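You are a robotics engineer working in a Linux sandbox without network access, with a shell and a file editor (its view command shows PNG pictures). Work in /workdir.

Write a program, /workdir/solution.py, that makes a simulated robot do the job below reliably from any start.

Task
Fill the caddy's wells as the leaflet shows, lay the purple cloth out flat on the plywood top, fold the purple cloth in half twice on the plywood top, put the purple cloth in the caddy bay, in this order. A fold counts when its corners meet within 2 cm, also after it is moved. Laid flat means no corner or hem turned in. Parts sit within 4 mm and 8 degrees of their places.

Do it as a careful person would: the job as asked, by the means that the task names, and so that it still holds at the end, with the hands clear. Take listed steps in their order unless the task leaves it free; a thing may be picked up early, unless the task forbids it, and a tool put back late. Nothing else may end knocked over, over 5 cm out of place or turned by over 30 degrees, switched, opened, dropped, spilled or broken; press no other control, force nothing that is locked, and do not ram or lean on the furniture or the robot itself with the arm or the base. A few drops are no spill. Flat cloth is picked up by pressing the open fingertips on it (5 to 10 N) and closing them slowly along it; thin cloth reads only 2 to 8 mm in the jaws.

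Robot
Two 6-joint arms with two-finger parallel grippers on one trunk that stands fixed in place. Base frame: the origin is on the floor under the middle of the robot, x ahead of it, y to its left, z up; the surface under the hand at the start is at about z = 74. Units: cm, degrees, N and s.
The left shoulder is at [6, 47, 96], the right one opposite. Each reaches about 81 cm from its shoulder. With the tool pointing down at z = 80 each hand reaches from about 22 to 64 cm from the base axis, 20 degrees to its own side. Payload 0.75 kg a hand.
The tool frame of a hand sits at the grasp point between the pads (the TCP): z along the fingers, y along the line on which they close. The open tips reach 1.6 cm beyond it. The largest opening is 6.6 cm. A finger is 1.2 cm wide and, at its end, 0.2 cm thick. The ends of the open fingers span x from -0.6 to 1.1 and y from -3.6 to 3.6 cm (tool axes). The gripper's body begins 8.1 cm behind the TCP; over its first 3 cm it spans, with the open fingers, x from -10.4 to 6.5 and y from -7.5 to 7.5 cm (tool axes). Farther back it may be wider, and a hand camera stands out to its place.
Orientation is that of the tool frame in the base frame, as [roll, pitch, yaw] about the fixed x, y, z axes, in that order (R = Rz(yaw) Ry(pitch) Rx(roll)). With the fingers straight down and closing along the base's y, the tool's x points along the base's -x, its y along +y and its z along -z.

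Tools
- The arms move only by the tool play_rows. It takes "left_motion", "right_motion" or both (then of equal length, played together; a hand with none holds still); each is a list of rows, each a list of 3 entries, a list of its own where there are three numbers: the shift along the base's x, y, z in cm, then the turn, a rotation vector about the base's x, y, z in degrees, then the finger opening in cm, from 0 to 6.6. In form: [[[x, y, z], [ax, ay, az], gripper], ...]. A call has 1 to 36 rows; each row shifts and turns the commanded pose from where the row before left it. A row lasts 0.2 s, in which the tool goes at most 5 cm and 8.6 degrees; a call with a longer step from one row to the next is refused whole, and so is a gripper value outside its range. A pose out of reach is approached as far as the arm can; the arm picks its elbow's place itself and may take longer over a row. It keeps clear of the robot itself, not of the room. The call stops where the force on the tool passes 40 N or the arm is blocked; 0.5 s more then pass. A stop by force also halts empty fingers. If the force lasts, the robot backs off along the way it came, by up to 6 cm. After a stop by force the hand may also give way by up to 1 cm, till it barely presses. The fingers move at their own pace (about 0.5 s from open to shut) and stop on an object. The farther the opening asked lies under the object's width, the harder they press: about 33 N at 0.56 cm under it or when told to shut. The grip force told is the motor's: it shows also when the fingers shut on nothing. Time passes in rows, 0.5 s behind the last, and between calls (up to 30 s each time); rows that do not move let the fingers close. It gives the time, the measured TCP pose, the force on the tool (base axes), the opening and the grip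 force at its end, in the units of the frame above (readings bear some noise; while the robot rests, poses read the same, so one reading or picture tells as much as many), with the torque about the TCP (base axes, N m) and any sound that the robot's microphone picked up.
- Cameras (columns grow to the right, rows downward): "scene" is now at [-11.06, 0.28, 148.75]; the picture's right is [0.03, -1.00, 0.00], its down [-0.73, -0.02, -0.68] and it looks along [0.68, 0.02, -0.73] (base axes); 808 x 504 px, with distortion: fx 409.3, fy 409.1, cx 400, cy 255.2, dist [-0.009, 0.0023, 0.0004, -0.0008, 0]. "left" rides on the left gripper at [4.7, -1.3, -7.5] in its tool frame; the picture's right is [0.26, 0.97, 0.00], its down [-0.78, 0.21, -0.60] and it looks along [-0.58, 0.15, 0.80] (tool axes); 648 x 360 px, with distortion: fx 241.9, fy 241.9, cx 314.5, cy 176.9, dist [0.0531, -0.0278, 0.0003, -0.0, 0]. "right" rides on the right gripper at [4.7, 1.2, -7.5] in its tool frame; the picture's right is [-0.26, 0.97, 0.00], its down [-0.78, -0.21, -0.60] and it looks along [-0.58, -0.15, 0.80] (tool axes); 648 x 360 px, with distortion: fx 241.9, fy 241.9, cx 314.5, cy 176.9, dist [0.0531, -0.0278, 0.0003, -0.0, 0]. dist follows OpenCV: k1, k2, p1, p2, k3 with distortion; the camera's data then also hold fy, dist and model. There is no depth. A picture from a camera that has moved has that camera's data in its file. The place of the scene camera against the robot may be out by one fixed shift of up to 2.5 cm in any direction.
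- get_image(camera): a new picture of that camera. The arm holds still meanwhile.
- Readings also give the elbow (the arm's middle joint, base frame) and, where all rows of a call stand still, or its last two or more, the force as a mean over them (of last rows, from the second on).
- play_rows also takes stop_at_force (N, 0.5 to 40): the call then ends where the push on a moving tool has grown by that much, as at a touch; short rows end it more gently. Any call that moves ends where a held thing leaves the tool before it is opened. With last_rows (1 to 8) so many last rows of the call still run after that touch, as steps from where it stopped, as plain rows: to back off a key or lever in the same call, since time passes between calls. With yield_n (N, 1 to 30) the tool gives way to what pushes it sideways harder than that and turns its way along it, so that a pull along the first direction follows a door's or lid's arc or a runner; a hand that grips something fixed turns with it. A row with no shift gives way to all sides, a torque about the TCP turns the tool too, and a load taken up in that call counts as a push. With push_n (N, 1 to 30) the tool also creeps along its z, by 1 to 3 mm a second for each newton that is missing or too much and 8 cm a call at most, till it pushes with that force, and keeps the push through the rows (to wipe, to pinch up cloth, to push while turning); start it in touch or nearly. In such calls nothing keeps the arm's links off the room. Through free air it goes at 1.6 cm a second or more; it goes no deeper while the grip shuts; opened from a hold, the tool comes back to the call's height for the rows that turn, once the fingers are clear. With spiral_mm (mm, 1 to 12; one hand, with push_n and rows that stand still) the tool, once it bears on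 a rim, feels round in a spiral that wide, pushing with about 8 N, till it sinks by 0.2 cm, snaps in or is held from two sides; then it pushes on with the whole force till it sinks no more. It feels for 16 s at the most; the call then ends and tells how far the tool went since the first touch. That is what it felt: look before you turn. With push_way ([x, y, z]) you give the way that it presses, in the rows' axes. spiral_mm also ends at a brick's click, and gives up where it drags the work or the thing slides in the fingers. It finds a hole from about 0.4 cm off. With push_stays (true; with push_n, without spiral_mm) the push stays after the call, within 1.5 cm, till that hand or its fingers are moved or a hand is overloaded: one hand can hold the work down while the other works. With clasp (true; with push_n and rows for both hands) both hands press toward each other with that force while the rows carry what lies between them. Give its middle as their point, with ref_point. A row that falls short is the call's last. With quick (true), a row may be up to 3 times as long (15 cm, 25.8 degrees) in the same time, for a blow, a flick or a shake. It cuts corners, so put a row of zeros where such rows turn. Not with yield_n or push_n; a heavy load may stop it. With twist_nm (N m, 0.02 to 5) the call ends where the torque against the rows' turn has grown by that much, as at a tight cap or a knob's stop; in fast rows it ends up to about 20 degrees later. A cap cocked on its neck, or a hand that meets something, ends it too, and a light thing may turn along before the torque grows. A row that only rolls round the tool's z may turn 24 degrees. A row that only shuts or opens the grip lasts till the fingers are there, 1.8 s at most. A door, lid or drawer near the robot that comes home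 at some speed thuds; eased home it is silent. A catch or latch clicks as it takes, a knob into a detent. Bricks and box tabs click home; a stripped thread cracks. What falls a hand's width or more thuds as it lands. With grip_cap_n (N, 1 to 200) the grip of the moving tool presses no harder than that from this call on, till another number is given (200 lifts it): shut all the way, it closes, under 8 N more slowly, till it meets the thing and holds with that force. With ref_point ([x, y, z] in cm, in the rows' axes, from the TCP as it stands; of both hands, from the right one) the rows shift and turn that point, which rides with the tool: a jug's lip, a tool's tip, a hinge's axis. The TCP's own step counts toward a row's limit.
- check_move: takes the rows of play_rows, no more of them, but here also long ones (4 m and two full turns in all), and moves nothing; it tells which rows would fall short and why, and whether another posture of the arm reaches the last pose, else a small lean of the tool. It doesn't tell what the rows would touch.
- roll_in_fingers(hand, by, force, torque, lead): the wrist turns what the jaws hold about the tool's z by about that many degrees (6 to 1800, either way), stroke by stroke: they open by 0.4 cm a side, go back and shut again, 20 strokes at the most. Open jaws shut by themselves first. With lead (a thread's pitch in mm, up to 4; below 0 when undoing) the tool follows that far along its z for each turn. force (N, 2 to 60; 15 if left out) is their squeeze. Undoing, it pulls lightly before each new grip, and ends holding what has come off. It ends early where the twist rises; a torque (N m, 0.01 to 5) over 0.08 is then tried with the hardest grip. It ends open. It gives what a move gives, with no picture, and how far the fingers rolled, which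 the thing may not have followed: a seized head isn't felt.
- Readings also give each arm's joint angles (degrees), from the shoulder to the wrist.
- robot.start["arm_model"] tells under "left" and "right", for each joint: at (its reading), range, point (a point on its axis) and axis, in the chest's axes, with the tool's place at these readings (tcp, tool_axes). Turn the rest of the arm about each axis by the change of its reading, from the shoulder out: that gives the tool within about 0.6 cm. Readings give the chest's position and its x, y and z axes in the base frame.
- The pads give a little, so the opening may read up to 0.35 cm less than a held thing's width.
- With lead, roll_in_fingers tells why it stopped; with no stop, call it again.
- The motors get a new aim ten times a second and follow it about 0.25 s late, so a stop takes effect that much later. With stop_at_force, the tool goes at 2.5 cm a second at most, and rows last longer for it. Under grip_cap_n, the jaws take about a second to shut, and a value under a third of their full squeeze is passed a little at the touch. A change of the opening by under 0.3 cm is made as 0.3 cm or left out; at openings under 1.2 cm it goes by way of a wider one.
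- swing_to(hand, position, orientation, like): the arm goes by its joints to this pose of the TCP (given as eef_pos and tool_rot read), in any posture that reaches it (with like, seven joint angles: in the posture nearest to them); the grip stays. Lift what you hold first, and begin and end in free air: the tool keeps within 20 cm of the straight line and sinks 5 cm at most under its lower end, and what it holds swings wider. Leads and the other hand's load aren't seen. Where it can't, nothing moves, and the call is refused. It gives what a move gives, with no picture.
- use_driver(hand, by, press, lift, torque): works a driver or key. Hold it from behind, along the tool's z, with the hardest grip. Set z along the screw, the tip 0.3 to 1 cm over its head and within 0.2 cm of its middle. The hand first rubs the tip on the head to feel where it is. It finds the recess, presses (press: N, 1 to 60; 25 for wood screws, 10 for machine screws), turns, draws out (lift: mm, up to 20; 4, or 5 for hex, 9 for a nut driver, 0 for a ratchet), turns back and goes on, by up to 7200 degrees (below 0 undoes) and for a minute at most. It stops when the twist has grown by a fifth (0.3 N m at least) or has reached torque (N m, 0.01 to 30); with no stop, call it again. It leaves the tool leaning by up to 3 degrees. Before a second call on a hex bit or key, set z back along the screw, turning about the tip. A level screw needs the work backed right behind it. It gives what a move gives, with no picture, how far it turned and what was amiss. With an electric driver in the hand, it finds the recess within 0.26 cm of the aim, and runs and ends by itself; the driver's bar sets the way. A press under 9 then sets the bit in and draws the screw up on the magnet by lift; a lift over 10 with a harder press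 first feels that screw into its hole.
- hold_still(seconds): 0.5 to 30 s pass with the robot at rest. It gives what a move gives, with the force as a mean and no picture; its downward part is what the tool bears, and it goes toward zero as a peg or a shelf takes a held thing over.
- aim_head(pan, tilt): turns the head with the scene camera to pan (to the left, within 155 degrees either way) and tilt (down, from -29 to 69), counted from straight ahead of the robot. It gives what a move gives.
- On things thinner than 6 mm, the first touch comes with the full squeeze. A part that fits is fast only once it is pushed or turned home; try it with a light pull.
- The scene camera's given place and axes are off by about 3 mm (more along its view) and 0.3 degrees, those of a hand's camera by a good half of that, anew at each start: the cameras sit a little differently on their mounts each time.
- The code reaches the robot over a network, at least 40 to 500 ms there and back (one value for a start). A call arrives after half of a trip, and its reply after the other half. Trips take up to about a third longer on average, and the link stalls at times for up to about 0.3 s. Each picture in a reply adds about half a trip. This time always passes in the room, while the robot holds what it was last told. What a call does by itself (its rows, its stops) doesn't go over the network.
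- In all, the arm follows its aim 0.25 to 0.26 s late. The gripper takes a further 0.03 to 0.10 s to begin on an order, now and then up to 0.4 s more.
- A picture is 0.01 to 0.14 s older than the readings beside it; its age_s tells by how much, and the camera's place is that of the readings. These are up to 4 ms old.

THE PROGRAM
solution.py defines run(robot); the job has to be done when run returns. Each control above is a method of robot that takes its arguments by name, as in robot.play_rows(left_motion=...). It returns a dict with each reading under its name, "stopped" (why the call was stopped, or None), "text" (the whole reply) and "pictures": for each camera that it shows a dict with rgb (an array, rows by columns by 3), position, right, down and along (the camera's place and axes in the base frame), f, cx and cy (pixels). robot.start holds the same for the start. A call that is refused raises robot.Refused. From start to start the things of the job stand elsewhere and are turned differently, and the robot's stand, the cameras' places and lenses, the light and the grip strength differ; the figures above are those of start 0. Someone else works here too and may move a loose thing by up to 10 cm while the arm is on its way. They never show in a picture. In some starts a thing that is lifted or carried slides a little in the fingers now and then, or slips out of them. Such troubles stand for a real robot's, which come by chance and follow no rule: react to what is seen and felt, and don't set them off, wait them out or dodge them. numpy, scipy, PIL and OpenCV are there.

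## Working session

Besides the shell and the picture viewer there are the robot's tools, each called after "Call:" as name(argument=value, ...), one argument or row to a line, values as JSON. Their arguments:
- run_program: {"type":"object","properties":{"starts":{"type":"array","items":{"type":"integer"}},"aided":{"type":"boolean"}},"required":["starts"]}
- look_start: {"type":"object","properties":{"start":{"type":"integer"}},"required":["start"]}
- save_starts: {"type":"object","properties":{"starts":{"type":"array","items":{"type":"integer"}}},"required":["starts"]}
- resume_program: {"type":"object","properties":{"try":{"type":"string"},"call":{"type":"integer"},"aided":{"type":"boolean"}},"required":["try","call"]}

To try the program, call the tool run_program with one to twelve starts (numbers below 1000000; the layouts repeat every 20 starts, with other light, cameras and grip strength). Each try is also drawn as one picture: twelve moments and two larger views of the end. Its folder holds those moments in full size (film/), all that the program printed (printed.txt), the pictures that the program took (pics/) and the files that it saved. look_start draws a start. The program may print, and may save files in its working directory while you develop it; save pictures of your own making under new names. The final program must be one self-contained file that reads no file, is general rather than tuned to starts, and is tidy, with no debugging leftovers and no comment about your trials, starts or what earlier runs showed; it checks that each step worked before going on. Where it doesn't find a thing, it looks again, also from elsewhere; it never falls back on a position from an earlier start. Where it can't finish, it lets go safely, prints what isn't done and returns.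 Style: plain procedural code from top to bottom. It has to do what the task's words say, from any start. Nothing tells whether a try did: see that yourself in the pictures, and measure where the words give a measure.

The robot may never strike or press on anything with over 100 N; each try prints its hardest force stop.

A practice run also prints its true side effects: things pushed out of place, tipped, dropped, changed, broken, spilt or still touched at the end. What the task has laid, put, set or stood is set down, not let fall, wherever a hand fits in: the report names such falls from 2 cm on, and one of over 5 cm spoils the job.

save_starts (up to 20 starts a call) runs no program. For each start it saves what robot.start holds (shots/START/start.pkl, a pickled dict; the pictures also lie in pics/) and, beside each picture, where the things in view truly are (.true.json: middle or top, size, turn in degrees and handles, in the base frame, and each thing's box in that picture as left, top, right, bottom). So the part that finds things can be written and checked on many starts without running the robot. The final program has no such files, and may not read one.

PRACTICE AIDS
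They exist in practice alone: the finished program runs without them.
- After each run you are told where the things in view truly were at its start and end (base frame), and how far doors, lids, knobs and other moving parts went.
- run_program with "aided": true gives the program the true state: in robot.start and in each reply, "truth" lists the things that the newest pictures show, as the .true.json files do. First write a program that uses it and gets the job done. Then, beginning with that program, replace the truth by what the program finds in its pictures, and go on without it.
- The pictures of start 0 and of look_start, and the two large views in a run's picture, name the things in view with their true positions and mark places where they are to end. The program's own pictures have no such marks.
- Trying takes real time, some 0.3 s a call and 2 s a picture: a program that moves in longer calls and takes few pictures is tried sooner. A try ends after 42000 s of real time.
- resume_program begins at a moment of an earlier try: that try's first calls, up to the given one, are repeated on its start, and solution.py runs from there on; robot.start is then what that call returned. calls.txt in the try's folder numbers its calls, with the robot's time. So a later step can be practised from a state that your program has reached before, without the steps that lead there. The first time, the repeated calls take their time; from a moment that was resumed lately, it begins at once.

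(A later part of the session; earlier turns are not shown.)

```bash
cd /workdir && cat src/flatten.py
```

```text
# ------------------------------------------------- laying the cloth out flat

# Drawn along the top, the cloth rolls off the flaps that lie under its trailing side by this share of the way.
UNROLLING = 0.38
HOLD_INSET, ROOM_SIZE = 2.5, (100, 130)
ROOM_CORNER = np.array([0.0, -30.0])
CORNER_REACH, BLUNTEST, CURL_OPENING, FARTHEST_PUSH = 20.9, 0.9, 3.0, 61.5


def as_complex(points):
    return np.asarray(points, float) @ [1, 1j]


def room_maps(job, keep_in_view=True):
    """Over a grid of the top: by how much each place is out of bounds for the cloth, and for the fingers that draw it."""
    points = lattice(range(ROOM_SIZE[0]), range(ROOM_SIZE[1]), [0]) + at_height(ROOM_CORNER, job["table"])
    hidden = 0 if keep_in_view else job["top"][:, 0].min() + 2.5 - near_edge(job)
    edge, leaflet = inside_top(job, points + [hidden, 0, 0]), leaflet_distance(job, points)
    caddy = box_distance(caddy_local(job, points)[:, :2], -np.array(CADDY_HALF), CADDY_HALF)
    reach = np.linalg.norm((points - SHOULDER["left"])[:, :2], axis=1)
    parts = box_distance(caddy_local(job, points)[:, :2], (BAY_END, -CADDY_HALF[1]), CADDY_HALF)
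    for_cloth = np.max([0.5 - edge, 1.5 - caddy, 2.5 - leaflet], 0)
    for_fingers = np.max([4.5 - edge, 4 - caddy, 7 - parts, 7 - leaflet, reach - 65, 25 - reach, NEAREST_X - points[:, 0]], 0)
    return [np.maximum(excess, 0).reshape(ROOM_SIZE) for excess in (for_cloth, for_fingers)]


def excess_at(room, places):
    x, y = places.real - ROOM_CORNER[0] + 0.5, places.imag - ROOM_CORNER[1] + 0.5
    return room[np.clip(x.astype(int), 0, ROOM_SIZE[0] - 1), np.clip(y.astype(int), 0, ROOM_SIZE[1] - 1)]


def holds_on(outline):
    """Places near the cloth's rim for a finger, and for every fifth degree sixteen of them that would push little cloth ahead."""
    places = outline - HOLD_INSET * normals_of(outline, 8)
    places = np.vstack([places[::3]] + [tip["xy"] + direction(tip["inward"]) * HOLD_INSET / math.sin(math.radians(max(tip["angle"], 50) / 2))
                                        for tip in tips_of(outline) for _ in range(3)])
    places = places[depths_in(outline, places) > HOLD_INSET - 0.5]
    ways = np.array([direction(way) for way in range(0, 360, 5)])
    ahead = depths_in(outline[::4], (places[:, None] + 7.5 * ways).reshape(-1, 2)).reshape(-1, len(ways))
    pushed = ndimage.maximum_filter1d(ahead, 17, mode="wrap")
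    table = []
    for way, excess in zip(ways, pushed.T):
        fit = np.flatnonzero(excess <= max(0, excess.min()))
        fit = fit[np.argsort(places[fit] @ turned(way, 90))]
        table.append(fit[np.linspace(0, len(fit) - 1, 16).round().astype(int)])
    return places, np.array(table)


def cloth_model(job, outline, was_flat, within=1.2):
    """The cloth as the planner sees it: rim points with their normals and what they lack, and holds, all from its middle.

    The robot's platform hides the near strip of the top; a cloth that was flat is taken to be so there."""
    seen = (outline[:, 0] > PLATFORM[1][0] + 6) | (inside_top(job, outline) > 1.2)
    squares = squares_for(outline, seen)
    lacks = np.array([ndimage.uniform_filter1d(lacks_of(outline, *square), 3, mode="wrap") for square in squares])
    lack = np.where(lacks.max(0) > np.where(seen, within, 12 if was_flat else 2), lacks.max(0), 0)
    if not lack.any():
        corners = box_corners(*squares[0], (CLOTH_SIDE, CLOTH_SIDE))
        outline = np.linspace(corners, np.roll(corners, -1, 0), 120, endpoint=False, axis=1).reshape(-1, 2)
        lack, lacks = np.zeros(len(outline)), np.zeros((1, len(outline)))
    middle = middle_of(outline)
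    rank = 10 * lack + np.linalg.norm(outline - middle, axis=1)
    picks = [group[np.argmax(rank[group])] for group in np.array_split(np.arange(len(outline)), 30)]
    places, table = holds_on(outline)
    rim, normal, holds = as_complex(outline[picks] - middle), as_complex(normals_of(outline)[picks]), as_complex(places - middle)
    under = (rim - holds[:, None]) / normal
    over_flap = np.abs(under - np.clip(under.real, 0, lacks[0, picks])) < 1.8
    pinned = (over_flap & (lacks[0, picks] > 2)) @ ((normal[:, None] / normal).real > 0.7)
    return {"middle": as_complex(middle), "square": squares[0], "lacks": lack, "rim": rim, "normal": normal, "lack": lack[picks],
            "holds": holds, "table": table, "beside": np.argmin(np.abs(under), 1), "unrolling": UNROLLING * np.where(pinned, 0.3, 1),
            "spread": 11.5 * (area_of(outline) / CLOTH_SIDE ** 2) ** 0.25}


def tried_slides(cloth, rooms, goal, period, plans):
    """The cost of each plan of three slides (heading against the cloth, choice of hold, length), and each slide's ends and spin."""
    count = len(plans)
    middle, spin = np.full(count, cloth["middle"]), np.ones(count, complex)
    opened, cost, ends = np.zeros((count, len(cloth["rim"]))), np.zeros(count), []
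    wanted = np.where(cloth["lack"] > 0, 1.2 * cloth["lack"] + 1.2, 0)
    for weight, (way, choice, length) in zip((1, 1, 2), plans.transpose(1, 2, 0)):
        index = cloth["table"][np.round(way / 5).astype(int) % 72, np.clip(choice * 16, 0, 15).astype(int)]
        length = np.where(length > 2, length, 0)
        rim = cloth["rim"] + cloth["normal"] * np.minimum(opened, cloth["lack"])
        hold = cloth["holds"][index] + (rim - cloth["rim"])[np.arange(count), cloth["beside"][index]]
        pull, start = spin * np.exp(1j * np.radians(way)), middle + spin * hold
        off, first, travel = np.angle(spin * hold / pull), spin, 0
        for share in (1 / 3, 2 / 3, 1):
            before, facing = middle[:, None] + spin[:, None] * rim, spin[:, None] * cloth["normal"]
            swung = 2 * np.arctan(np.tan(off / 2) * np.exp(-share * length * np.abs(hold) / (np.abs(hold) ** 2 + cloth["spread"] ** 2)))
            finger, spin = start + pull * length * share, first * np.exp(1j * (swung - off))
            middle = finger - spin * hold
            after = middle[:, None] + spin[:, None] * rim
            travel = travel - ((after - before) * facing.conj()).real
            outside = excess_at(rooms[0], after).max(1)
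            cost += 0.15 * outside + 0.15 * outside ** 2 + 10 * (length > 0) * excess_at(rooms[1], finger)
        opened += cloth["unrolling"][index] * np.maximum(travel - 3, 0)
        left = np.sqrt(np.maximum(wanted - opened, 0)).sum(1)
        astray = (np.abs(middle + spin * (as_complex(cloth["square"][0]) - cloth["middle"]) - as_complex(goal[0]))
                  + 0.3 * np.abs(wrap(cloth["square"][1] + np.degrees(np.angle(spin)) - goal[1], period)))
        stretched = np.maximum(np.abs(finger - as_complex(SHOULDER["left"][:2])) - FARTHEST_PUSH, 0)
        cost += (length > 0) * (0.5 + 0.02 * length + 10 * excess_at(rooms[1], start) + 10 * stretched)
        cost += weight * (left + 0.02 * astray) if wanted.any() else astray * (0.1 if weight == 1 else 1.0)
        ends.append(np.c_[start, finger, spin])
    return cost + 1000 * (plans[:, 0, 2] <= 2), ends


def best_slide(job, cloth, goal, period=90):
    """Start, end and spin of the first slide of the best plan, which is bred from random ones."""
    rooms, chance = room_maps(job, cloth["lacks"].any()), np.random.default_rng(int(10 * job["time"]))
    plans = chance.random((15000, 3, 3)) * [360, 1, 40] - [0, 0, 4]
    plans[::2, 2, 2] = plans[::4, 1, 2] = 0
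    for width in (1.0, 1.0, 0.7, 0.7, 0.5, 0.3, 0.2, 0.1):
        parents = plans[np.argsort(tried_slides(cloth, rooms, goal, period, plans)[0])[:int(30 + 400 * width)]]
        plans = parents[chance.integers(len(parents), size=5000)]
        plans += chance.normal(size=plans.shape) * [20, 0.25, 5] * width * (chance.random((5000, 3, 1)) < 0.7)
        fresh = chance.random((5000, 3)) < 0.15 * width
        plans[fresh] = chance.random((fresh.sum(), 3)) * [360, 1, 40] - [0, 0, 4]
        plans = np.vstack([parents, plans])
    cost, ends = tried_slides(cloth, rooms, goal, period, plans)
    job["plan"] = [e[np.argmin(cost)] for e in ends]  # DEV
    note("plan", cost.min(), [e.round(0).tolist() for e in job["plan"]])
    start, end, spin = ends[0][np.argmin(cost)]
    return np.array([start.real, start.imag]), np.array([end.real, end.imag]), np.angle(spin, deg=True)


def closer_tip(job, tip):
    """The tip of the cloth as the left hand's camera sees it; None if there is none near its place."""
    rot = pinch_rot(job, "left", tip["xy"], tip["inward"], range(0, 360, 30))[1]
    outline, seen, _ = close_outline(job, "left", tip["xy"], 21, rot)
    tips = [(np.linalg.norm(near["xy"] - tip["xy"]) + abs(wrap(near["inward"] - tip["inward"])) / 20 + near["angle"] / 50, near)
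            for near in (tips_of(outline, 3, 150) if seen.any() else []) if seen[near["index"]]]
    cost, near = min(tips, key=lambda choice: choice[0], default=(np.inf, None))
    note("closer", cost, near and near["xy"] - tip["xy"])
    return near if cost < 12 else None


def pinch_tip(job, tip):
    """Pinch the cloth just inside a tip, wider and farther in each time. Gives the hand's orientation if it holds, else None."""
    inward = direction(tip["inward"])
    cost, rot = pinch_rot(job, "left", tip["xy"] + 3 * inward, tip["inward"], range(0, 360, 15))
    for opening in (4.6, 5.6, FULL_OPEN) if cost < 90 else ():
        pose = tip_pose(job, tip["xy"] + inward * (opening / 2 + 0.6), 0, rot)
        move(job, "left", [raised(pose, 4), raised(pose, 0.2)], opening, step=3)
        if gather(job, ["left"], 6):
            return rot
        move(job, "left", [raised(pose, 3)])
    move(job, "left", [raised(aimed_pose(job, "left"), 6)], FULL_OPEN)
    return None


def hang_and_lay(job, tip):
    """Lift the cloth by a tip till it hangs free, and draw it out on the top with its flaps underneath. Gives where the tip was left."""
    tip = closer_tip(job, tip)
    rot = None if tip is None else pinch_tip(job, tip)
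    if rot is None:
        return None
    azimuth = wrap(180 + heading(-rot[:, 0]) - tip["inward"])
    way = direction(0 if abs(azimuth) <= 90 else 180)
    laying = tool_rot(wrap(azimuth, 180))
    middle = np.array([np.clip(job["top"][:, 0].min() + 24, 47, 53), job["top"][:, 1].max() - 15])
    path = [reaching_pose(job, "left", fingertips(job, "left")[:2], 16, rot)]
    path += [reaching_pose(job, "left", middle + way * far, height, laying) for far, height in ((-23.5, 39), (-4.5, 21), (14.5, 3), (17.5, 1))]
    note("lay", way, middle, [round(joint_margin(joints_at(job, "left", *p))) for p in path])
    held = carry(job, {"left": path}, step=4.2)
    let_go(job, ["left"], way, 3.5)
    return middle + 17.5 * way if held else None


def best_tip(job, outline, last, aside):
    """The tip to lift the cloth by: sharp, within reach, and far from where it was last held or else from its middle.

    With aside, it is the one farthest from the cloth's longest chord instead."""
    anchor = middle_of(outline) - 3 if last is None else last
    room, tips = room_maps(job)[1], tips_of(outline, bluntest=175)
    first = outline[np.argmax(np.linalg.norm(outline - middle_of(outline), axis=1))]
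    across = turned(unit(outline[np.argmax(np.linalg.norm(outline - first, axis=1))] - first), 90)
    return max(tips, key=lambda tip: (2 * abs((tip["xy"] - first) @ across) if aside else np.linalg.norm(tip["xy"] - anchor))
               - tip["angle"] / 20 - 3 * excess_at(room, as_complex([tip["xy"] + 3 * direction(tip["inward"])]))[0])


def tuck_of(outline, cloth, aim):
    """Of the stretches of the rim that are turned in, the one that faces most nearly toward aim: its heading, middle and width."""
    normals, ways, lacks = as_complex(normals_of(outline)), np.arange(0, 360, 3), cloth["lacks"]
    shares = np.exp(-(wrap(np.angle(normals, deg=True) - ways[:, None]) / 15) ** 2) * lacks ** 2
    weights = shares.sum(1)
    peaks = np.flatnonzero((weights == ndimage.maximum_filter1d(weights, 15, mode="wrap")) & (weights > 0.4 * weights.max()))
    share = shares[peaks[np.argmin(np.abs(wrap(ways[peaks] - aim)))]]
    facing, middle = np.angle(share @ normals, deg=True), middle_of(outline)
    far = np.average(outline - middle, 0, share) @ direction(facing)
    return facing, middle + far * direction(facing), lacks[share > 0.2 * share.max()].max()


def corner_of(outline, cloth, aim):
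    """Of the corners of the cloth's square, the one that points most nearly toward aim: its heading, place and no width."""
    middle, yaw = cloth["square"]
    facing = aim + wrap(yaw + 45 - aim, 90)
    return facing, middle + CORNER_REACH * direction(facing), 0.0


def bring_to_edge(job, outline, part_of, aim):
    """Slide the cloth till the part of its rim that now faces toward aim faces the top's left edge from near by.

    Gives that part's heading, place and width, and the outline; or None."""
    x = max(near_edge(job) + 23, 45)
    goal = np.array([x, left_edge(job, x) - 5])
    for _ in range(10):
        cloth = cloth_model(job, outline, False, 0.8)
        if part_of is tuck_of and not cloth["lack"].any():
            break
        aim, place, width = part_of(outline, cloth, aim)
        note("tuck", aim, place, width, "goal", goal)
        if abs(wrap(aim - 90)) < 22 and np.linalg.norm(place - goal) < 6.5:
            return aim, place, width, outline
        start, end, spin = best_slide(job, dict(cloth, lack=0 * cloth["lack"], square=(place, aim)), (goal, 90), 360)
        slide(job, start, end)
        aim, outline = aim + spin, look_at_cloth(job)
        if outline is None:
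            break
        _see(job, area_of(outline) / 900, 0, -1)  # DEV
    return None


def open_over_edge(job, outline, aim):
    """Push a tucked stretch of the rim over the top's left edge, let it drop open there, and draw the cloth back."""
    brought = bring_to_edge(job, outline, tuck_of, aim)
    if brought is not None:
        aim, place, width, outline = brought
        start = place - direction(aim) * (np.clip(width, 2, 7) + 6.1)
        end = np.array([place[0], left_edge(job, place[0]) - 2.3])
        shove(job, start, aim - 90, wrap(90 - aim), end, np.clip(width - 1, 4, 6))
        opposite = end - [0, np.max((start - outline) @ direction(aim)) - 4]
        slide(job, opposite, opposite - [0, 20])


def corner_view(job, corner, azimuths):
    """The handiest pose from which the left hand's camera sees a corner aslant, looking along one of these azimuths; or None."""
    views = []
    for azimuth in azimuths:
        for distance, tilt in ((23, 22), (29, 22), (35, 22), (29, 32)):
            pose = viewing_pose(job, "left", at_height(corner, job["table"]), distance, tool_rot(azimuth, tilt))
            q = joints_at(job, "left", *pose)
            if joint_margin(q) > 2 and q[2] < 143 and clearance(job, pose[0] + hand_points(FULL_OPEN) @ pose[1].T).min() > 2.5:
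                views.append((distance + 0.3 * tilt + 0.05 * np.abs(q - job["left"]["q"]).max(), pose))
    return min(views, key=lambda view: view[0], default=(0, None))[1]


def meeting_of_hems(points, corner, inward):
    """Where the two hems meet, of which these points show the straight parts, and the direction into the cloth there; or None."""
    for width in (2.5, 0.8):
        starts, ways = [], []
        for along in (inward - 45, inward + 45):
            local = turned(points - corner, -along)
            local = local[(np.abs(local[:, 1]) < width) & (local[:, 0] > 4.3) & (local[:, 0] < 13)]
            if len(local) < 10:
                return None
            middle = local.mean(0)
            slope = (local[:, 0] - middle[0]) @ local[:, 1] / (np.sum((local[:, 0] - middle[0]) ** 2) + 10)
            starts.append(corner + turned(middle, along))
            ways.append(turned(unit([1, slope]), along))
        corner = starts[0] + ways[0] * np.linalg.solve(np.c_[ways[0], -ways[1]], starts[1] - starts[0])[0]
        inward = heading(ways[0] + ways[1])
    return corner, inward


def look_at_corner(job, corner, inward, turns):
    """Look at a corner, turned by one of these angles from its inward direction.

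    Gives where its hems meet, the direction inward, how far the tip falls short of there, and the picture; or None."""
    pose = corner_view(job, corner + 2 * direction(inward), inward + np.array(turns))
    if pose is None:
        return None
    cross_to(job, "left", pose, FULL_OPEN, rest=2)
    resync(job, ["left"])
    outline, seen, cam = outline_in_hand(job, "left")
    met = meeting_of_hems(outline[seen], corner, inward)
    if met is None:
        return None
    gaps = np.linalg.norm(outline - met[0], axis=1)
    note("corner", met[0], met[1], "short", gaps.min(), "view", wrap(heading(-pose[1][:, 0]) - inward), seen[np.argmin(gaps)]); _corner_truth(job, met[0])
    return (*met, gaps.min(), cam) if seen[np.argmin(gaps)] else None


def corner_faults(job, square, passed, bluntest):
    """Look at the corners from outside or from the side, where a raised tip falls short like one that is turned in.

    Gives the heading of the first such corner, or None; and the headings of those that have passed, now or before."""
    middle, yaw = square
    facings = sorted(yaw + 45 + 90 * np.arange(4), key=lambda facing: abs(wrap(facing - 90)))
    passed = [facing for facing in facings if any(abs(wrap(facing - old)) < 45 for old in passed)]
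    for facing in facings:
        corner = middle + CORNER_REACH * direction(facing)
        on_top = min(corner[0] - near_edge(job), inside_top(job, corner)) > -2
        sight = look_at_corner(job, corner, facing + 180, range(-90, 91, 15)) if on_top and facing not in passed else None
        if sight and sight[2] > bluntest:
            return facing, passed
        passed += [facing] * bool(sight)
    return None, passed


def curl_down(job, x, edge):
    """Draw the corner that hangs over the top's edge back with one fingertip, while the other bends it down along the top's side."""
    rot = rot_x(-18) @ tool_rot(0)
    poses = [(np.array([x, edge + out, job["table"] + high]) - rot @ (TIP + [0, CURL_OPENING / 2, 0]), rot)
             for out, high in ((-2.5, 6), (-2, 1), (1, 0.3), (1, -0.7))]
    cross_to(job, "left", poses[0], CURL_OPENING, rest=2)
    resync(job, ["left"])
    move(job, "left", poses[1:2], step=2)
    arrive(job, {"left": poses[2]}, 0.25, 2, step=1)
    move(job, "left", poses[3:], step=0.5)
    stroke(job, ["left"], 6, CURL_OPENING, [0, -1.0, 0])
    _curling(job, edge)  # DEV
    stroke(job, ["left"], 6, FULL_OPEN, rot[:, 1] * (CURL_OPENING - FULL_OPEN) / 2 - [0, 0.7, 0])
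    _curling(job, edge)  # DEV
    pose = aimed_pose(job, "left")
    move(job, "left", [(pose[0] + [0, 1, 2], rot), raised(pose, 8)], rest=2)
    resync(job, ["left"])


def dress_corner(job, outline, aim):
    """Take the crease out of the corner that points toward aim by bending it back over the top's left edge. Gives whether it got there."""
    brought = bring_to_edge(job, outline, corner_of, aim)
    sight = brought and look_at_corner(job, brought[1], brought[0] + 180, (180, 165, 195))
    if sight:
        corner, inward, _, cam = sight
        edge = edge_in_hand(job, cam, corner[0], 3)
        end = np.array([corner[0], edge - 2.3])
        shove(job, corner + 9.3 * direction(inward), wrap(inward + 90), wrap(-90 - inward), end, 2.3)
        curl_down(job, corner[0], edge)
        opposite = end - [0, 2 * CORNER_REACH - 11]
        slide(job, opposite, opposite - [0, 12])
    return brought is not None


def only_corners_lack(outline, cloth):
    corners = box_corners(*cloth["square"], (CLOTH_SIDE, CLOTH_SIDE))
    lacking = outline[cloth["lacks"] > 0] if cloth["lacks"].any() else corners
    return cloth["lacks"].max() < 3.5 and np.linalg.norm(lacking[:, None] - corners, axis=2).min(1).max() < 8


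def lay_flat(job, goal):
    """Open the cloth out and bring it to where it can be folded. Gives its middle and yaw there, or None."""
    least, idle, lays, last, lack, cures, dressings, passed, leeway = np.inf, 0, 0, None, np.inf, 0, 0, [], 9
    for _ in range(70):
        if job["time"] > DEV_LIMIT: return None  # DEV
        outline = look_at_cloth(job)
        if outline is None:
            return None
        share = area_of(outline) / CLOTH_SIDE ** 2
        span = 2 * cv2.minEnclosingCircle(outline.astype(np.float32))[1]
        _see(job, share, span, idle)  # DEV
        stuck = idle >= (2 if share < 0.55 else 3 if share < 0.76 else 7)
        if stuck or share < 0.28 or (0 <= lays < 3 and share < 0.55 and span < 37):
            last = hang_and_lay(job, best_tip(job, outline, last, stuck and share < 0.6))
            least, idle, lays, lack, cures, passed = np.inf, 0, max(lays, 0) + 1, np.inf, 0, []
            continue
        cloth = cloth_model(job, outline, lack == 0, 1.6 if lack == 0 else min(1.1 + 0.12 * cures, 1.35))
        if lack == 0 and cloth["lack"].any():
            passed = []
        if dressings < 6 and only_corners_lack(outline, cloth):
            facing, passed = corner_faults(job, cloth["square"], passed, BLUNTEST + 0.1 * dressings)
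            note("FAULT", facing, passed)
            if facing is not None:
                passed = [old + 90 - facing for old in passed] * dress_corner(job, outline, facing)
                least, idle, lack, dressings = np.inf, 0, np.inf, dressings + 1
                continue
            if len(passed) == 4:
                cloth = cloth_model(job, outline, True, 1.8)
        lack = np.sqrt(cloth["lack"]).sum()
        note("lack", lack, cloth["lack"].max(), cloth["square"])
        if lack == 0:
            note("place", cloth["square"][0] - goal[0], cloth["square"][1], place_cost(job, *cloth["square"]), goal[2], leeway)
            if place_cost(job, *cloth["square"]) < goal[2] + leeway:
                return cloth["square"]
            leeway = min(leeway + 2, 25)
        idle = 0 if lack < (0.88 if share > 0.6 else 0.94) * least or lack == 0 else idle + 1
        least, lays, last = min(least, lack), -1, None
        if idle >= (1 if cures else 2) and share > 0.76 and cloth["lack"].max() < (10.5 if share > 0.82 else 6.5):
            open_over_edge(job, outline, -90 if cures else 90)
            cures, passed = cures + 1, []
        else:
            start, end, spin = best_slide(job, cloth, goal)
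            slide(job, start, end)
            passed = [old + spin for old in passed if lack == 0]
    return None
```

```bash
cd /workdir && cat src/fold.py src/packet.py
```

```text
# --------------------------------------------------------- folding the cloth

# A cloth pinched on its line of symmetry hangs folded in half, and stays so when it is drawn out along the top.
HALF = CLOTH_SIDE / 2
SIDES = {"left": 1, "right": -1}
# The way of the fingertips in such a lay: how far short of its end, and how high.
LAYING = ((23.5, 16.6), (22.5, 14.3), (13, 11.6), (8, 7.6), (3.2, 3.5), (1.2, 1.9), (0, 0.9))
# A narrow pinch raises a single sharp ridge. A pressing hand tips forward, so the pinch is set a little beyond the middle.
PINCH_OPENING, PINCH_LEAD = 4.1, 0.15


def hem_pinches(job, middle, yaw):
    """For each hand the cost and the orientation of a pinch at the middle of the hem on its side."""
    return {hand: pinch_rot(job, hand, middle + direction(yaw + 90) * side * (HALF - 1.5), yaw + 90, (0, -8, 8, -16))
            for hand, side in SIDES.items()}


def place_cost(job, middle, yaw):
    corners = np.c_[box_corners(middle, yaw, (CLOTH_SIDE, CLOTH_SIDE)), [job["table"]] * 4]
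    hem = np.linspace(corners[2], corners[3], 12)
    return (sum(cost for cost, _ in hem_pinches(job, middle, yaw).values()) + 0.3 * abs(yaw)
            + 3 * max(0, near_edge(job) - corners[:, 0].min()) ** 2 + 0.5 * max(0, job["top"][:, 0].min() + 1 - corners[:, 0].min())
            + 20 * max(0, 1 - caddy_distance(job, hem).min()))


def folding_place(job):
    """The middle and yaw at which the flat cloth is best reached by both hands, with a little room for error, and its cost."""
    first = np.array([near_edge(job) - 1, caddy_point(job["caddy"], 0, CADDY_HALF[1], 0)[1]]) + HALF
    costs = {(x, y): place_cost(job, first + (x, y), 0) for x in range(-1, 11) for y in range(1, 8)}
    spots = [(np.mean([costs[x + dx, y + dy] for dx in (-1, 0, 1) for dy in (-1, 0, 1)]), x, y) for x in range(10) for y in range(2, 7)]
    _, x, y = min(spots)
    return first + (x, y), 0.0, costs[x, y]


def edge_along(points, axis, expected, across, span):
    """Where on an axis an edge lies, read within span of a place across it, from the points nearest to that; nan if it isn't seen."""
    off = np.abs(points[:, 1 - axis] - across)
    near = np.flatnonzero((np.abs(points[:, axis] - expected) < 2.0) & (off < span))
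    return np.median(points[near[np.argsort(off[near])[:32]], axis]) if len(near) >= 8 else np.nan


def hem_middle(job, hand, middle, yaw, rot):
    """The place for this hand's pinch, between the near and the far hem as its own camera sees them; None if it doesn't."""
    side = SIDES[hand]
    outline, seen, _ = close_outline(job, hand, middle + direction(yaw + 90) * (1.5 + side * 11.5), 28, rot)
    points = turned(outline[seen] - middle, -yaw)
    near, far = (edge_along(points, 0, end * (HALF - 0.3), side * 12, 16) for end in (-1, 1))
    hems = np.array([edge_along(points, 1, side * HALF, end * 6, 6) for end in (-1, 1)])
    note("hem", hand, near, far, hems, "width", far - near)
    if not (np.isfinite(far - near) and np.isfinite(hems).any()):
        return None
    return middle + turned([(near + far) / 2 + PINCH_LEAD, np.nanmean(hems) - side * (1.2 + 1.2 * abs(rot[2, 0]))], yaw)


def pinch_hems(job, middle, yaw, rots):
    """Pinch the middles of the left and the right hem. Gives the two places, or None."""
    spots = {hand: hem_middle(job, hand, middle, yaw, rots[hand]) for hand in ("right", "left")}
    if any(spot is None for spot in spots.values()):
        return None
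    _spots(job, spots)  # DEV
    empty, places = list(HANDS), {}
    for force in (10, 16):
        touch_down(job, {hand: tip_pose(job, spots[hand], 0, rots[hand]) for hand in empty}, PINCH_OPENING, 0.12)
        gather(job, empty, force)
        _flaps(job, "gathered 1", HANDS, yaw)  # DEV
        places |= {hand: (spots[hand] + fingertips(job, hand)[:2]) / 2 for hand in empty}
        lift_off(job, {hand: tip_pose(job, places[hand], 1.5, rots[hand]) for hand in empty})
        _flaps(job, "tent 1", HANDS, yaw)  # DEV
        empty = [hand for hand in HANDS if not holds_cloth(job, [hand])]
        if not empty:
            return places
    let_go(job, HANDS, np.zeros(2), FULL_OPEN)
    return None


def fold_once(job, middle, yaw):
    """Fold the flat cloth in half with both hands. Gives whether they held it to the end."""
    rots = {hand: rot for hand, (_, rot) in hem_pinches(job, middle, yaw).items()}
    park(job, "left")
    spots = pinch_hems(job, middle, yaw, rots)
    held = spots is not None
    if held:
        line = spots["left"] - spots["right"]
        centre, half = (spots["left"] + spots["right"]) / 2, np.linalg.norm(line) / 2 + 0.15
        end = np.array([max(NEAREST_X + 1.5 + abs(rots["right"][2, 0]), near_edge(job) + 1.5), centre[1] + 1])
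        stops = [(centre, heading(line), LAYING[0][1])] + [(end + [short, 0], 90, height) for short, height in LAYING]
        paths = {hand: [reaching_pose(job, hand, xy + side * half * direction(along), height, rot_z(along - heading(line)) @ rots[hand])
                        for xy, along, height in stops] for hand, side in SIDES.items()}
        held = carry(job, {hand: path[:3] for hand, path in paths.items()}, step=2.8, rest=1)
        _flaps(job, "hang 1", HANDS, 0)  # DEV
        held = held and carry(job, {hand: path[3:] for hand, path in paths.items()}, step=2.2, rest=1)
        _flaps(job, "laid 1", HANDS, 0)  # DEV
        let_go(job, HANDS, 0.8 * direction(180), 2.0)
    park(job, "right")
    return held


# -------------------------------------- the second fold, and into the bay

# All layers of a folded cloth are held only by their faces, where they stand out over the top's left edge.
HEM_OVERHANG, JAWS_OUT, FACE_LEAN, FACE_OPENING = 2.0, 0.25, 75, 6.0
# The upper half is laid so much longer than the lower, for it creeps back when the cloth is carried.
UPPER_LEAD = 0.35
# The way of the fingertips in the second fold: as shares of their reach from its line, along and up, and the tool's lean.
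TURNING = ((0.8, 0.27, 50), (0.5, 0.55, 25), (0.0, 0.82, -5), (-0.5, 0.62, -35), (-0.88, 0.28, -45))
# How far right of the bay's middle the folded cloth's edge is seen when it lies in the middle.
SEEN_IN_BAY = 8.65


def folded_box(outline):
    """Middle, yaw (within 45 degrees) and the sides along x and y of the rectangle that fits the outline."""
    yaw = wrap(cv2.minAreaRect(outline.astype(np.float32))[2], 90)
    low, high = np.percentile(turned(outline, -yaw), [4, 96], axis=0)
    return turned((low + high) / 2, yaw), yaw, high - low


def fitted_box(points, box):
    """The box made to fit these points of its rim; a side that they don't show stays where it is."""
    middle, yaw, size = box

    def misses(values, scale):
        local = turned(points - middle, -yaw - values[4])
        gaps = np.c_[values[:2] - local, local - values[2:4]]
        ranked = np.sort(gaps, 1)
        return np.r_[ranked[:, 3] * (ranked[:, 2] < -1.0), 0.3 * scale * (values - np.r_[-size / 2, size / 2, 0])]

    values = np.r_[-size / 2, size / 2, 0]
    for scale in (1.0, 0.3):
        values = least_squares(misses, values, args=(scale,), loss="cauchy", f_scale=scale).x
    return middle + turned((values[:2] + values[2:4]) / 2, yaw + values[4]), yaw + values[4], values[2:4] - values[:2]


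def box_from_above(job, box, azimuth=0):
    """The box of the folded cloth as the left hand's camera sees it, or None; and the picture. Of a strip it sees the open side."""
    outline, seen, cam = close_outline(job, "left", box[0] + [5.0 if box[2][1] > 22 else -0.5, 0], 33, tool_rot(azimuth))
    if seen.sum() < 60:
        return None, cam
    if seen.mean() > 0.9:
        box = folded_box(outline)
    box = fitted_box(outline[seen], box)
    note("box", box, seen.mean())
    return box, cam


def box_on_top(job):
    """The box of the folded cloth as the head sees it, or None."""
    outline = look_at_cloth(job)
    return None if outline is None else folded_box(outline)


def measured_box(job, expected):
    """The box from above and the picture; where the cloth doesn't lie as expected, the head looks for it first."""
    box, cam = box_from_above(job, expected)
    if box is None or np.abs(box[2] - expected[2]).max() > 2 or np.linalg.norm(box[0] - expected[0]) > 4:
        box = box_on_top(job)
        note("LOOK AGAIN", expected, box)
        if box is not None:
            box, cam = box_from_above(job, box)
    return box, cam


def edge_place(job, box):
    """The place on the top's left edge where the folded cloth is pushed over it."""
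    x = max(box[0][0], 35.0, near_edge(job) + 10)
    return np.array([x, left_edge(job, x)])


def hang_over_edge(job, box, quarters, overhang):
    """Turn the folded cloth by so many quarter turns and push its left end over the top's edge. Gives its box there and the edge's y, or None."""
    length, (x, edge) = box[2][1], edge_place(job, box)
    for count in range(-quarters, 4):
        (middle, yaw, size), turns_left = box, max(-count, 0)
        swing, end = 100 * (turns_left > 0), np.array([x, edge + overhang - 7 - 6 * turns_left])
        shove(job, middle + turned([0, length / 2 - 7], yaw + swing), yaw, swing - yaw, end)
        box, cam = measured_box(job, (end + [0, 7 - length / 2], 0.0, size))
        if box is None or abs(box[2][1] - length) > 4:
            return None
        middle, yaw, size = box
        if turns_left:
            _gaps(job, "turned")  # DEV
            continue
        box = (middle + turned([0, (length - size[1]) / 2], yaw), yaw, np.array([size[0], length]))
        edge = edge_in_hand(job, cam, middle[0], 9.5)
        note("overhang", box[0][1] + length / 2 - edge, yaw, "seen", middle[1] + size[1] / 2 - edge); _gaps(job, "shoved")
        if abs(box[0][1] + length / 2 - edge - overhang) < 0.37 + 0.11 * count and abs(yaw) < 4 + count:
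            return box, edge
    return None


def face_pose(job, xy, height, yaw, lean, slant):
    """The pose with the fingertips at this place, pointing down and to the right by lean and away from the robot by slant."""
    rot = rot_z(yaw) @ rot_x(-lean) @ tool_rot(0, slant)
    return at_height(xy, job["table"] + height) - rot @ TIP, rot


def below_rim(job, spot, gap, height, yaw, lean, slant):
    """The pose with the lower of the open fingertips this far outside the top's edge, and this high."""
    pos, rot = face_pose(job, spot + [0, gap + 0.5 * abs(math.sin(math.radians(slant)))], height, yaw, lean, slant)
    return pos - rot[:, 1] * FACE_OPENING / 2, rot


def grip_faces(job, spot, *attitude):
    """Shut the left hand on the cloth that stands out at this spot of the edge, the lower finger rising along the top's side."""
    cross_to(job, "left", below_rim(job, spot, 4, 2.5, *attitude), FACE_OPENING)
    move(job, "left", [below_rim(job, spot, 4, -2.3, *attitude)], step=2.5)
    arrive(job, {"left": below_rim(job, spot, 1.2, -2.3, *attitude)}, 0.25, 2, step=1.5)
    low = below_rim(job, spot, JAWS_OUT, -1.9, *attitude)
    move(job, "left", [low], step=0.6, rest=1)
    _flaps(job, "open", ["left"], attitude[0], True)  # DEV
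    drift = face_pose(job, spot + [0, JAWS_OUT], 0.4, *attitude)[0] - low[0]
    play(job, "left", [(drift / 5, np.zeros(3), grip) for grip in (5.0, 4.0, 3.0, 2.0, 1.0)] + still_rows(0, 2), grip_cap_n=200)
    _flaps(job, "shut", ["left"], attitude[0], True)  # DEV
    return THINNEST_HOLD < job["left"]["opening"] < 2.0


def easiest(job, choices, poses_of):
    """The choice whose poses are least awkward for the left hand; each choice begins with its own cost."""
    costs = [choice[0] + sum(max(awkwardness(job, "left", pose, 1.0) - 5, 0) for pose in poses_of(*choice[1:])) for choice in choices]
    note("easiest", min(costs), choices[int(np.argmin(costs))])
    return choices[int(np.argmin(costs))][1:]


def release_faces(job, way):
    """Open the fingers a little and draw them off the cloth along way, level at first."""
    set_grip(job, "left", job["left"]["opening"] + 1.3)
    pose = aimed_pose(job, "left")
    move(job, "left", [(pose[0] + at_height(way * far, high), pose[1]) for far, high in ((1.5, 0.5), (3.0, 2.5), (3.0, 8))], step=1.5)


def take_by_faces(job, box, quarters, overhang, across, slants):
    """Push the folded cloth over the edge and grip it there, so far across from its middle line. Gives its box and the hand's slant, or None."""
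    for turns in (quarters, 0, 0):
        placed = hang_over_edge(job, box, turns, overhang)
        if placed is None:
            return None
        box, edge = placed
        along, line = direction(box[1] + 90), box[0] + turned([across, 0], box[1])
        spot = line + along * (edge - line[1]) / along[1]
        choices = [(0.3 * abs(lean - FACE_LEAN) + 0.1 * slant, lean, slant) for lean in range(45, 81, 5) for slant in slants]
        lean, slant = easiest(job, choices, lambda lean, slant: [below_rim(job, spot, 4, -2.3, box[1], lean, slant)])
        if grip_faces(job, spot, box[1], lean, slant):
            return box, slant
        release_faces(job, along)
    return None


def resting_corner(job, middle, yaw):
    """Where the head sees the far corner of the strip's right end, in the strip's axes."""
    outline = outline_of(scene_look(job), job["table"] + 0.2)
    points = np.zeros((0, 2)) if outline is None else turned(outline - middle, -yaw)
    return np.array([edge_along(points, 0, HALF / 2, 4 - HALF, 3), edge_along(points, 1, -HALF, 3.5, 3)])


def fold_again(job, box):
    """Turn the strip's left half over onto its right half. Gives the box where it should then lie, or None."""
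    taken = take_by_faces(job, box, 0, HEM_OVERHANG, job['v']['across'], (0, 10, 20))
    if taken is None:
        return None
    (middle, yaw, size), slant = taken
    along, tips = direction(yaw + 90), fingertips(job, "left")[:2]
    reach = (tips - middle) @ along
    line, corner = tips - reach * along, resting_corner(job, middle, yaw)
    arc = [face_pose(job, line + along * far * reach, high * reach, yaw, lean, slant) for far, high, lean in TURNING]
    carry(job, {"left": arc[:3]}, step=2.2, rest=1)
    drift = turned(np.nan_to_num(resting_corner(job, middle, yaw) - corner), yaw)
    note("DRIFT", drift); _flaps(job, "arc 2", ["left"], yaw)
    held = carry(job, {"left": [(pos + at_height(drift, 0), rot) for pos, rot in arc[3:]]}, step=2.2)
    arrive(job, {"left": face_pose(job, line + drift - along * (reach + UPPER_LEAD), 1.5, yaw, TURNING[-1][2], slant)}, 0.25, 2, step=1.5)
    _flaps(job, "laid 2", ["left"], yaw, True)  # DEV
    release_faces(job, -along)
    return (middle + drift - along * HALF / 2, yaw, np.array([size[0], HALF])) if held else None


def bay_middle(job):
    return caddy_point(job["caddy"], (BAY_END + WALL - CADDY_HALF[0]) / 2, 0, 0)[:2]


def leaning_pose(job, xy, height, yaw, lean, slant):
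    """A face pose that leans more where the arm's reach demands it."""
    poses = [face_pose(job, xy, height, yaw, more, slant) for more in range(lean, 88, 3)]
    return max(poses, key=lambda pose: min(joint_margin(joints_at(job, "left", *pose)), 1))


def bay_path(job, grip, short, slant):
    """The poses in which the hanging cloth is set down at the bay's right side and laid back; grip is where it is held, from its middle."""
    yaw, hanging = job["caddy"]["yaw"], HALF / 2 + grip[1] - 0.5
    end = bay_middle(job) + turned(grip + [0, short - 1.0], yaw)
    stops = ((12, hanging + 5.5, 12), (12, hanging + 1.2, 12), (7, hanging - 1.5, 20), (3.5, hanging - 4.5, 28), (1, 4.5 + 0.3 * short, 36), (0, 2.0 + 0.5 * short, 42))
    return [leaning_pose(job, end - direction(yaw + 90) * far, high, yaw, lean, slant) for far, high, lean in stops]


def put_in_bay(job, box, quarters):
    """Take the folded cloth by its open end, so many quarter turns from the left, and lay it in the bay. Gives whether the hand held it."""
    overhang, across = HEM_OVERHANG + 0.2, -1.8
    spot, grip = edge_place(job, box) + [across, 0], np.array([across, box[2][1] / 2 - overhang + JAWS_OUT])
    choices = [(0.1 * abs(slant) + 3 * short + 0.1 * math.degrees(math.asin(-bay_path(job, grip, short, slant)[1][1][1, 2])), short, slant)
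               for short in (0, 1, 2, 3) for slant in range(-20, 41, 10)]
    short, slant = easiest(job, choices, lambda *choice: bay_path(job, grip, *choice) + [below_rim(job, spot, 4, -2.3, 0, 50, choice[1])])
    taken = take_by_faces(job, box, quarters, overhang, across, [slant])
    if taken is None:
        return False
    (middle, yaw, _), _ = taken
    along, spot = direction(yaw + 90), fingertips(job, "left")[:2]
    note("grip", grip, turned(spot - middle, -yaw), short, slant)
    track_caddy(job, scene_look(job))
    path = [face_pose(job, spot - along * far, high, yaw, lean, slant) for far, high, lean in ((1.75, 5, 45), (6, 11.5, 22), (12, 18, 12))]
    laying = bay_path(job, turned(spot - middle, -yaw), short, slant)
    halfway = leaning_pose(job, np.mean([path[-1][0], laying[0][0]], 0)[:2], 18, yaw, 12, slant)
    held = carry(job, {"left": path + [halfway, laying[0]]}, step=3, rest=2)
    _flaps(job, "hung 3", ["left"], 0, True)  # DEV
    held = held and carry(job, {"left": laying[1:3]}, step=1.4, rest=1)
    _flaps(job, "landed 3", ["left"], 0, True)  # DEV
    held = held and carry(job, {"left": laying[3:]}, step=1.6, rest=2)
    _flaps(job, "laid 3", ["left"], 0, True)  # DEV
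    release_faces(job, 0.6 * along)
    return held


def settle_in_bay(job, size):
    """Draw the folded cloth off the bay's left wall if it lies on that. Gives whether it then lies in the bay."""
    for tries_left in (2, 1, 0):
        box, _ = box_from_above(job, (bay_middle(job), job["caddy"]["yaw"], size), -90)
        if box is None:
            return False
        right = box[0] - turned([0, box[2][1] / 2], box[1])
        offset = turned(right - bay_middle(job), -job["caddy"]["yaw"]) + [0, SEEN_IN_BAY]
        note("in bay", offset, box); _gaps(job, "bay")
        if not (tries_left and 1.2 < offset[1] < 8):
            break
        park(job, "left")
        way = direction(job["caddy"]["yaw"] - 90)
        slide(job, right - 2.5 * way, right + (offset[1] - 2.5) * way, "right", 1.3)
        park(job, "right")
    return np.abs(offset).max() < 2.3 and box[2].max() < 18.5
```

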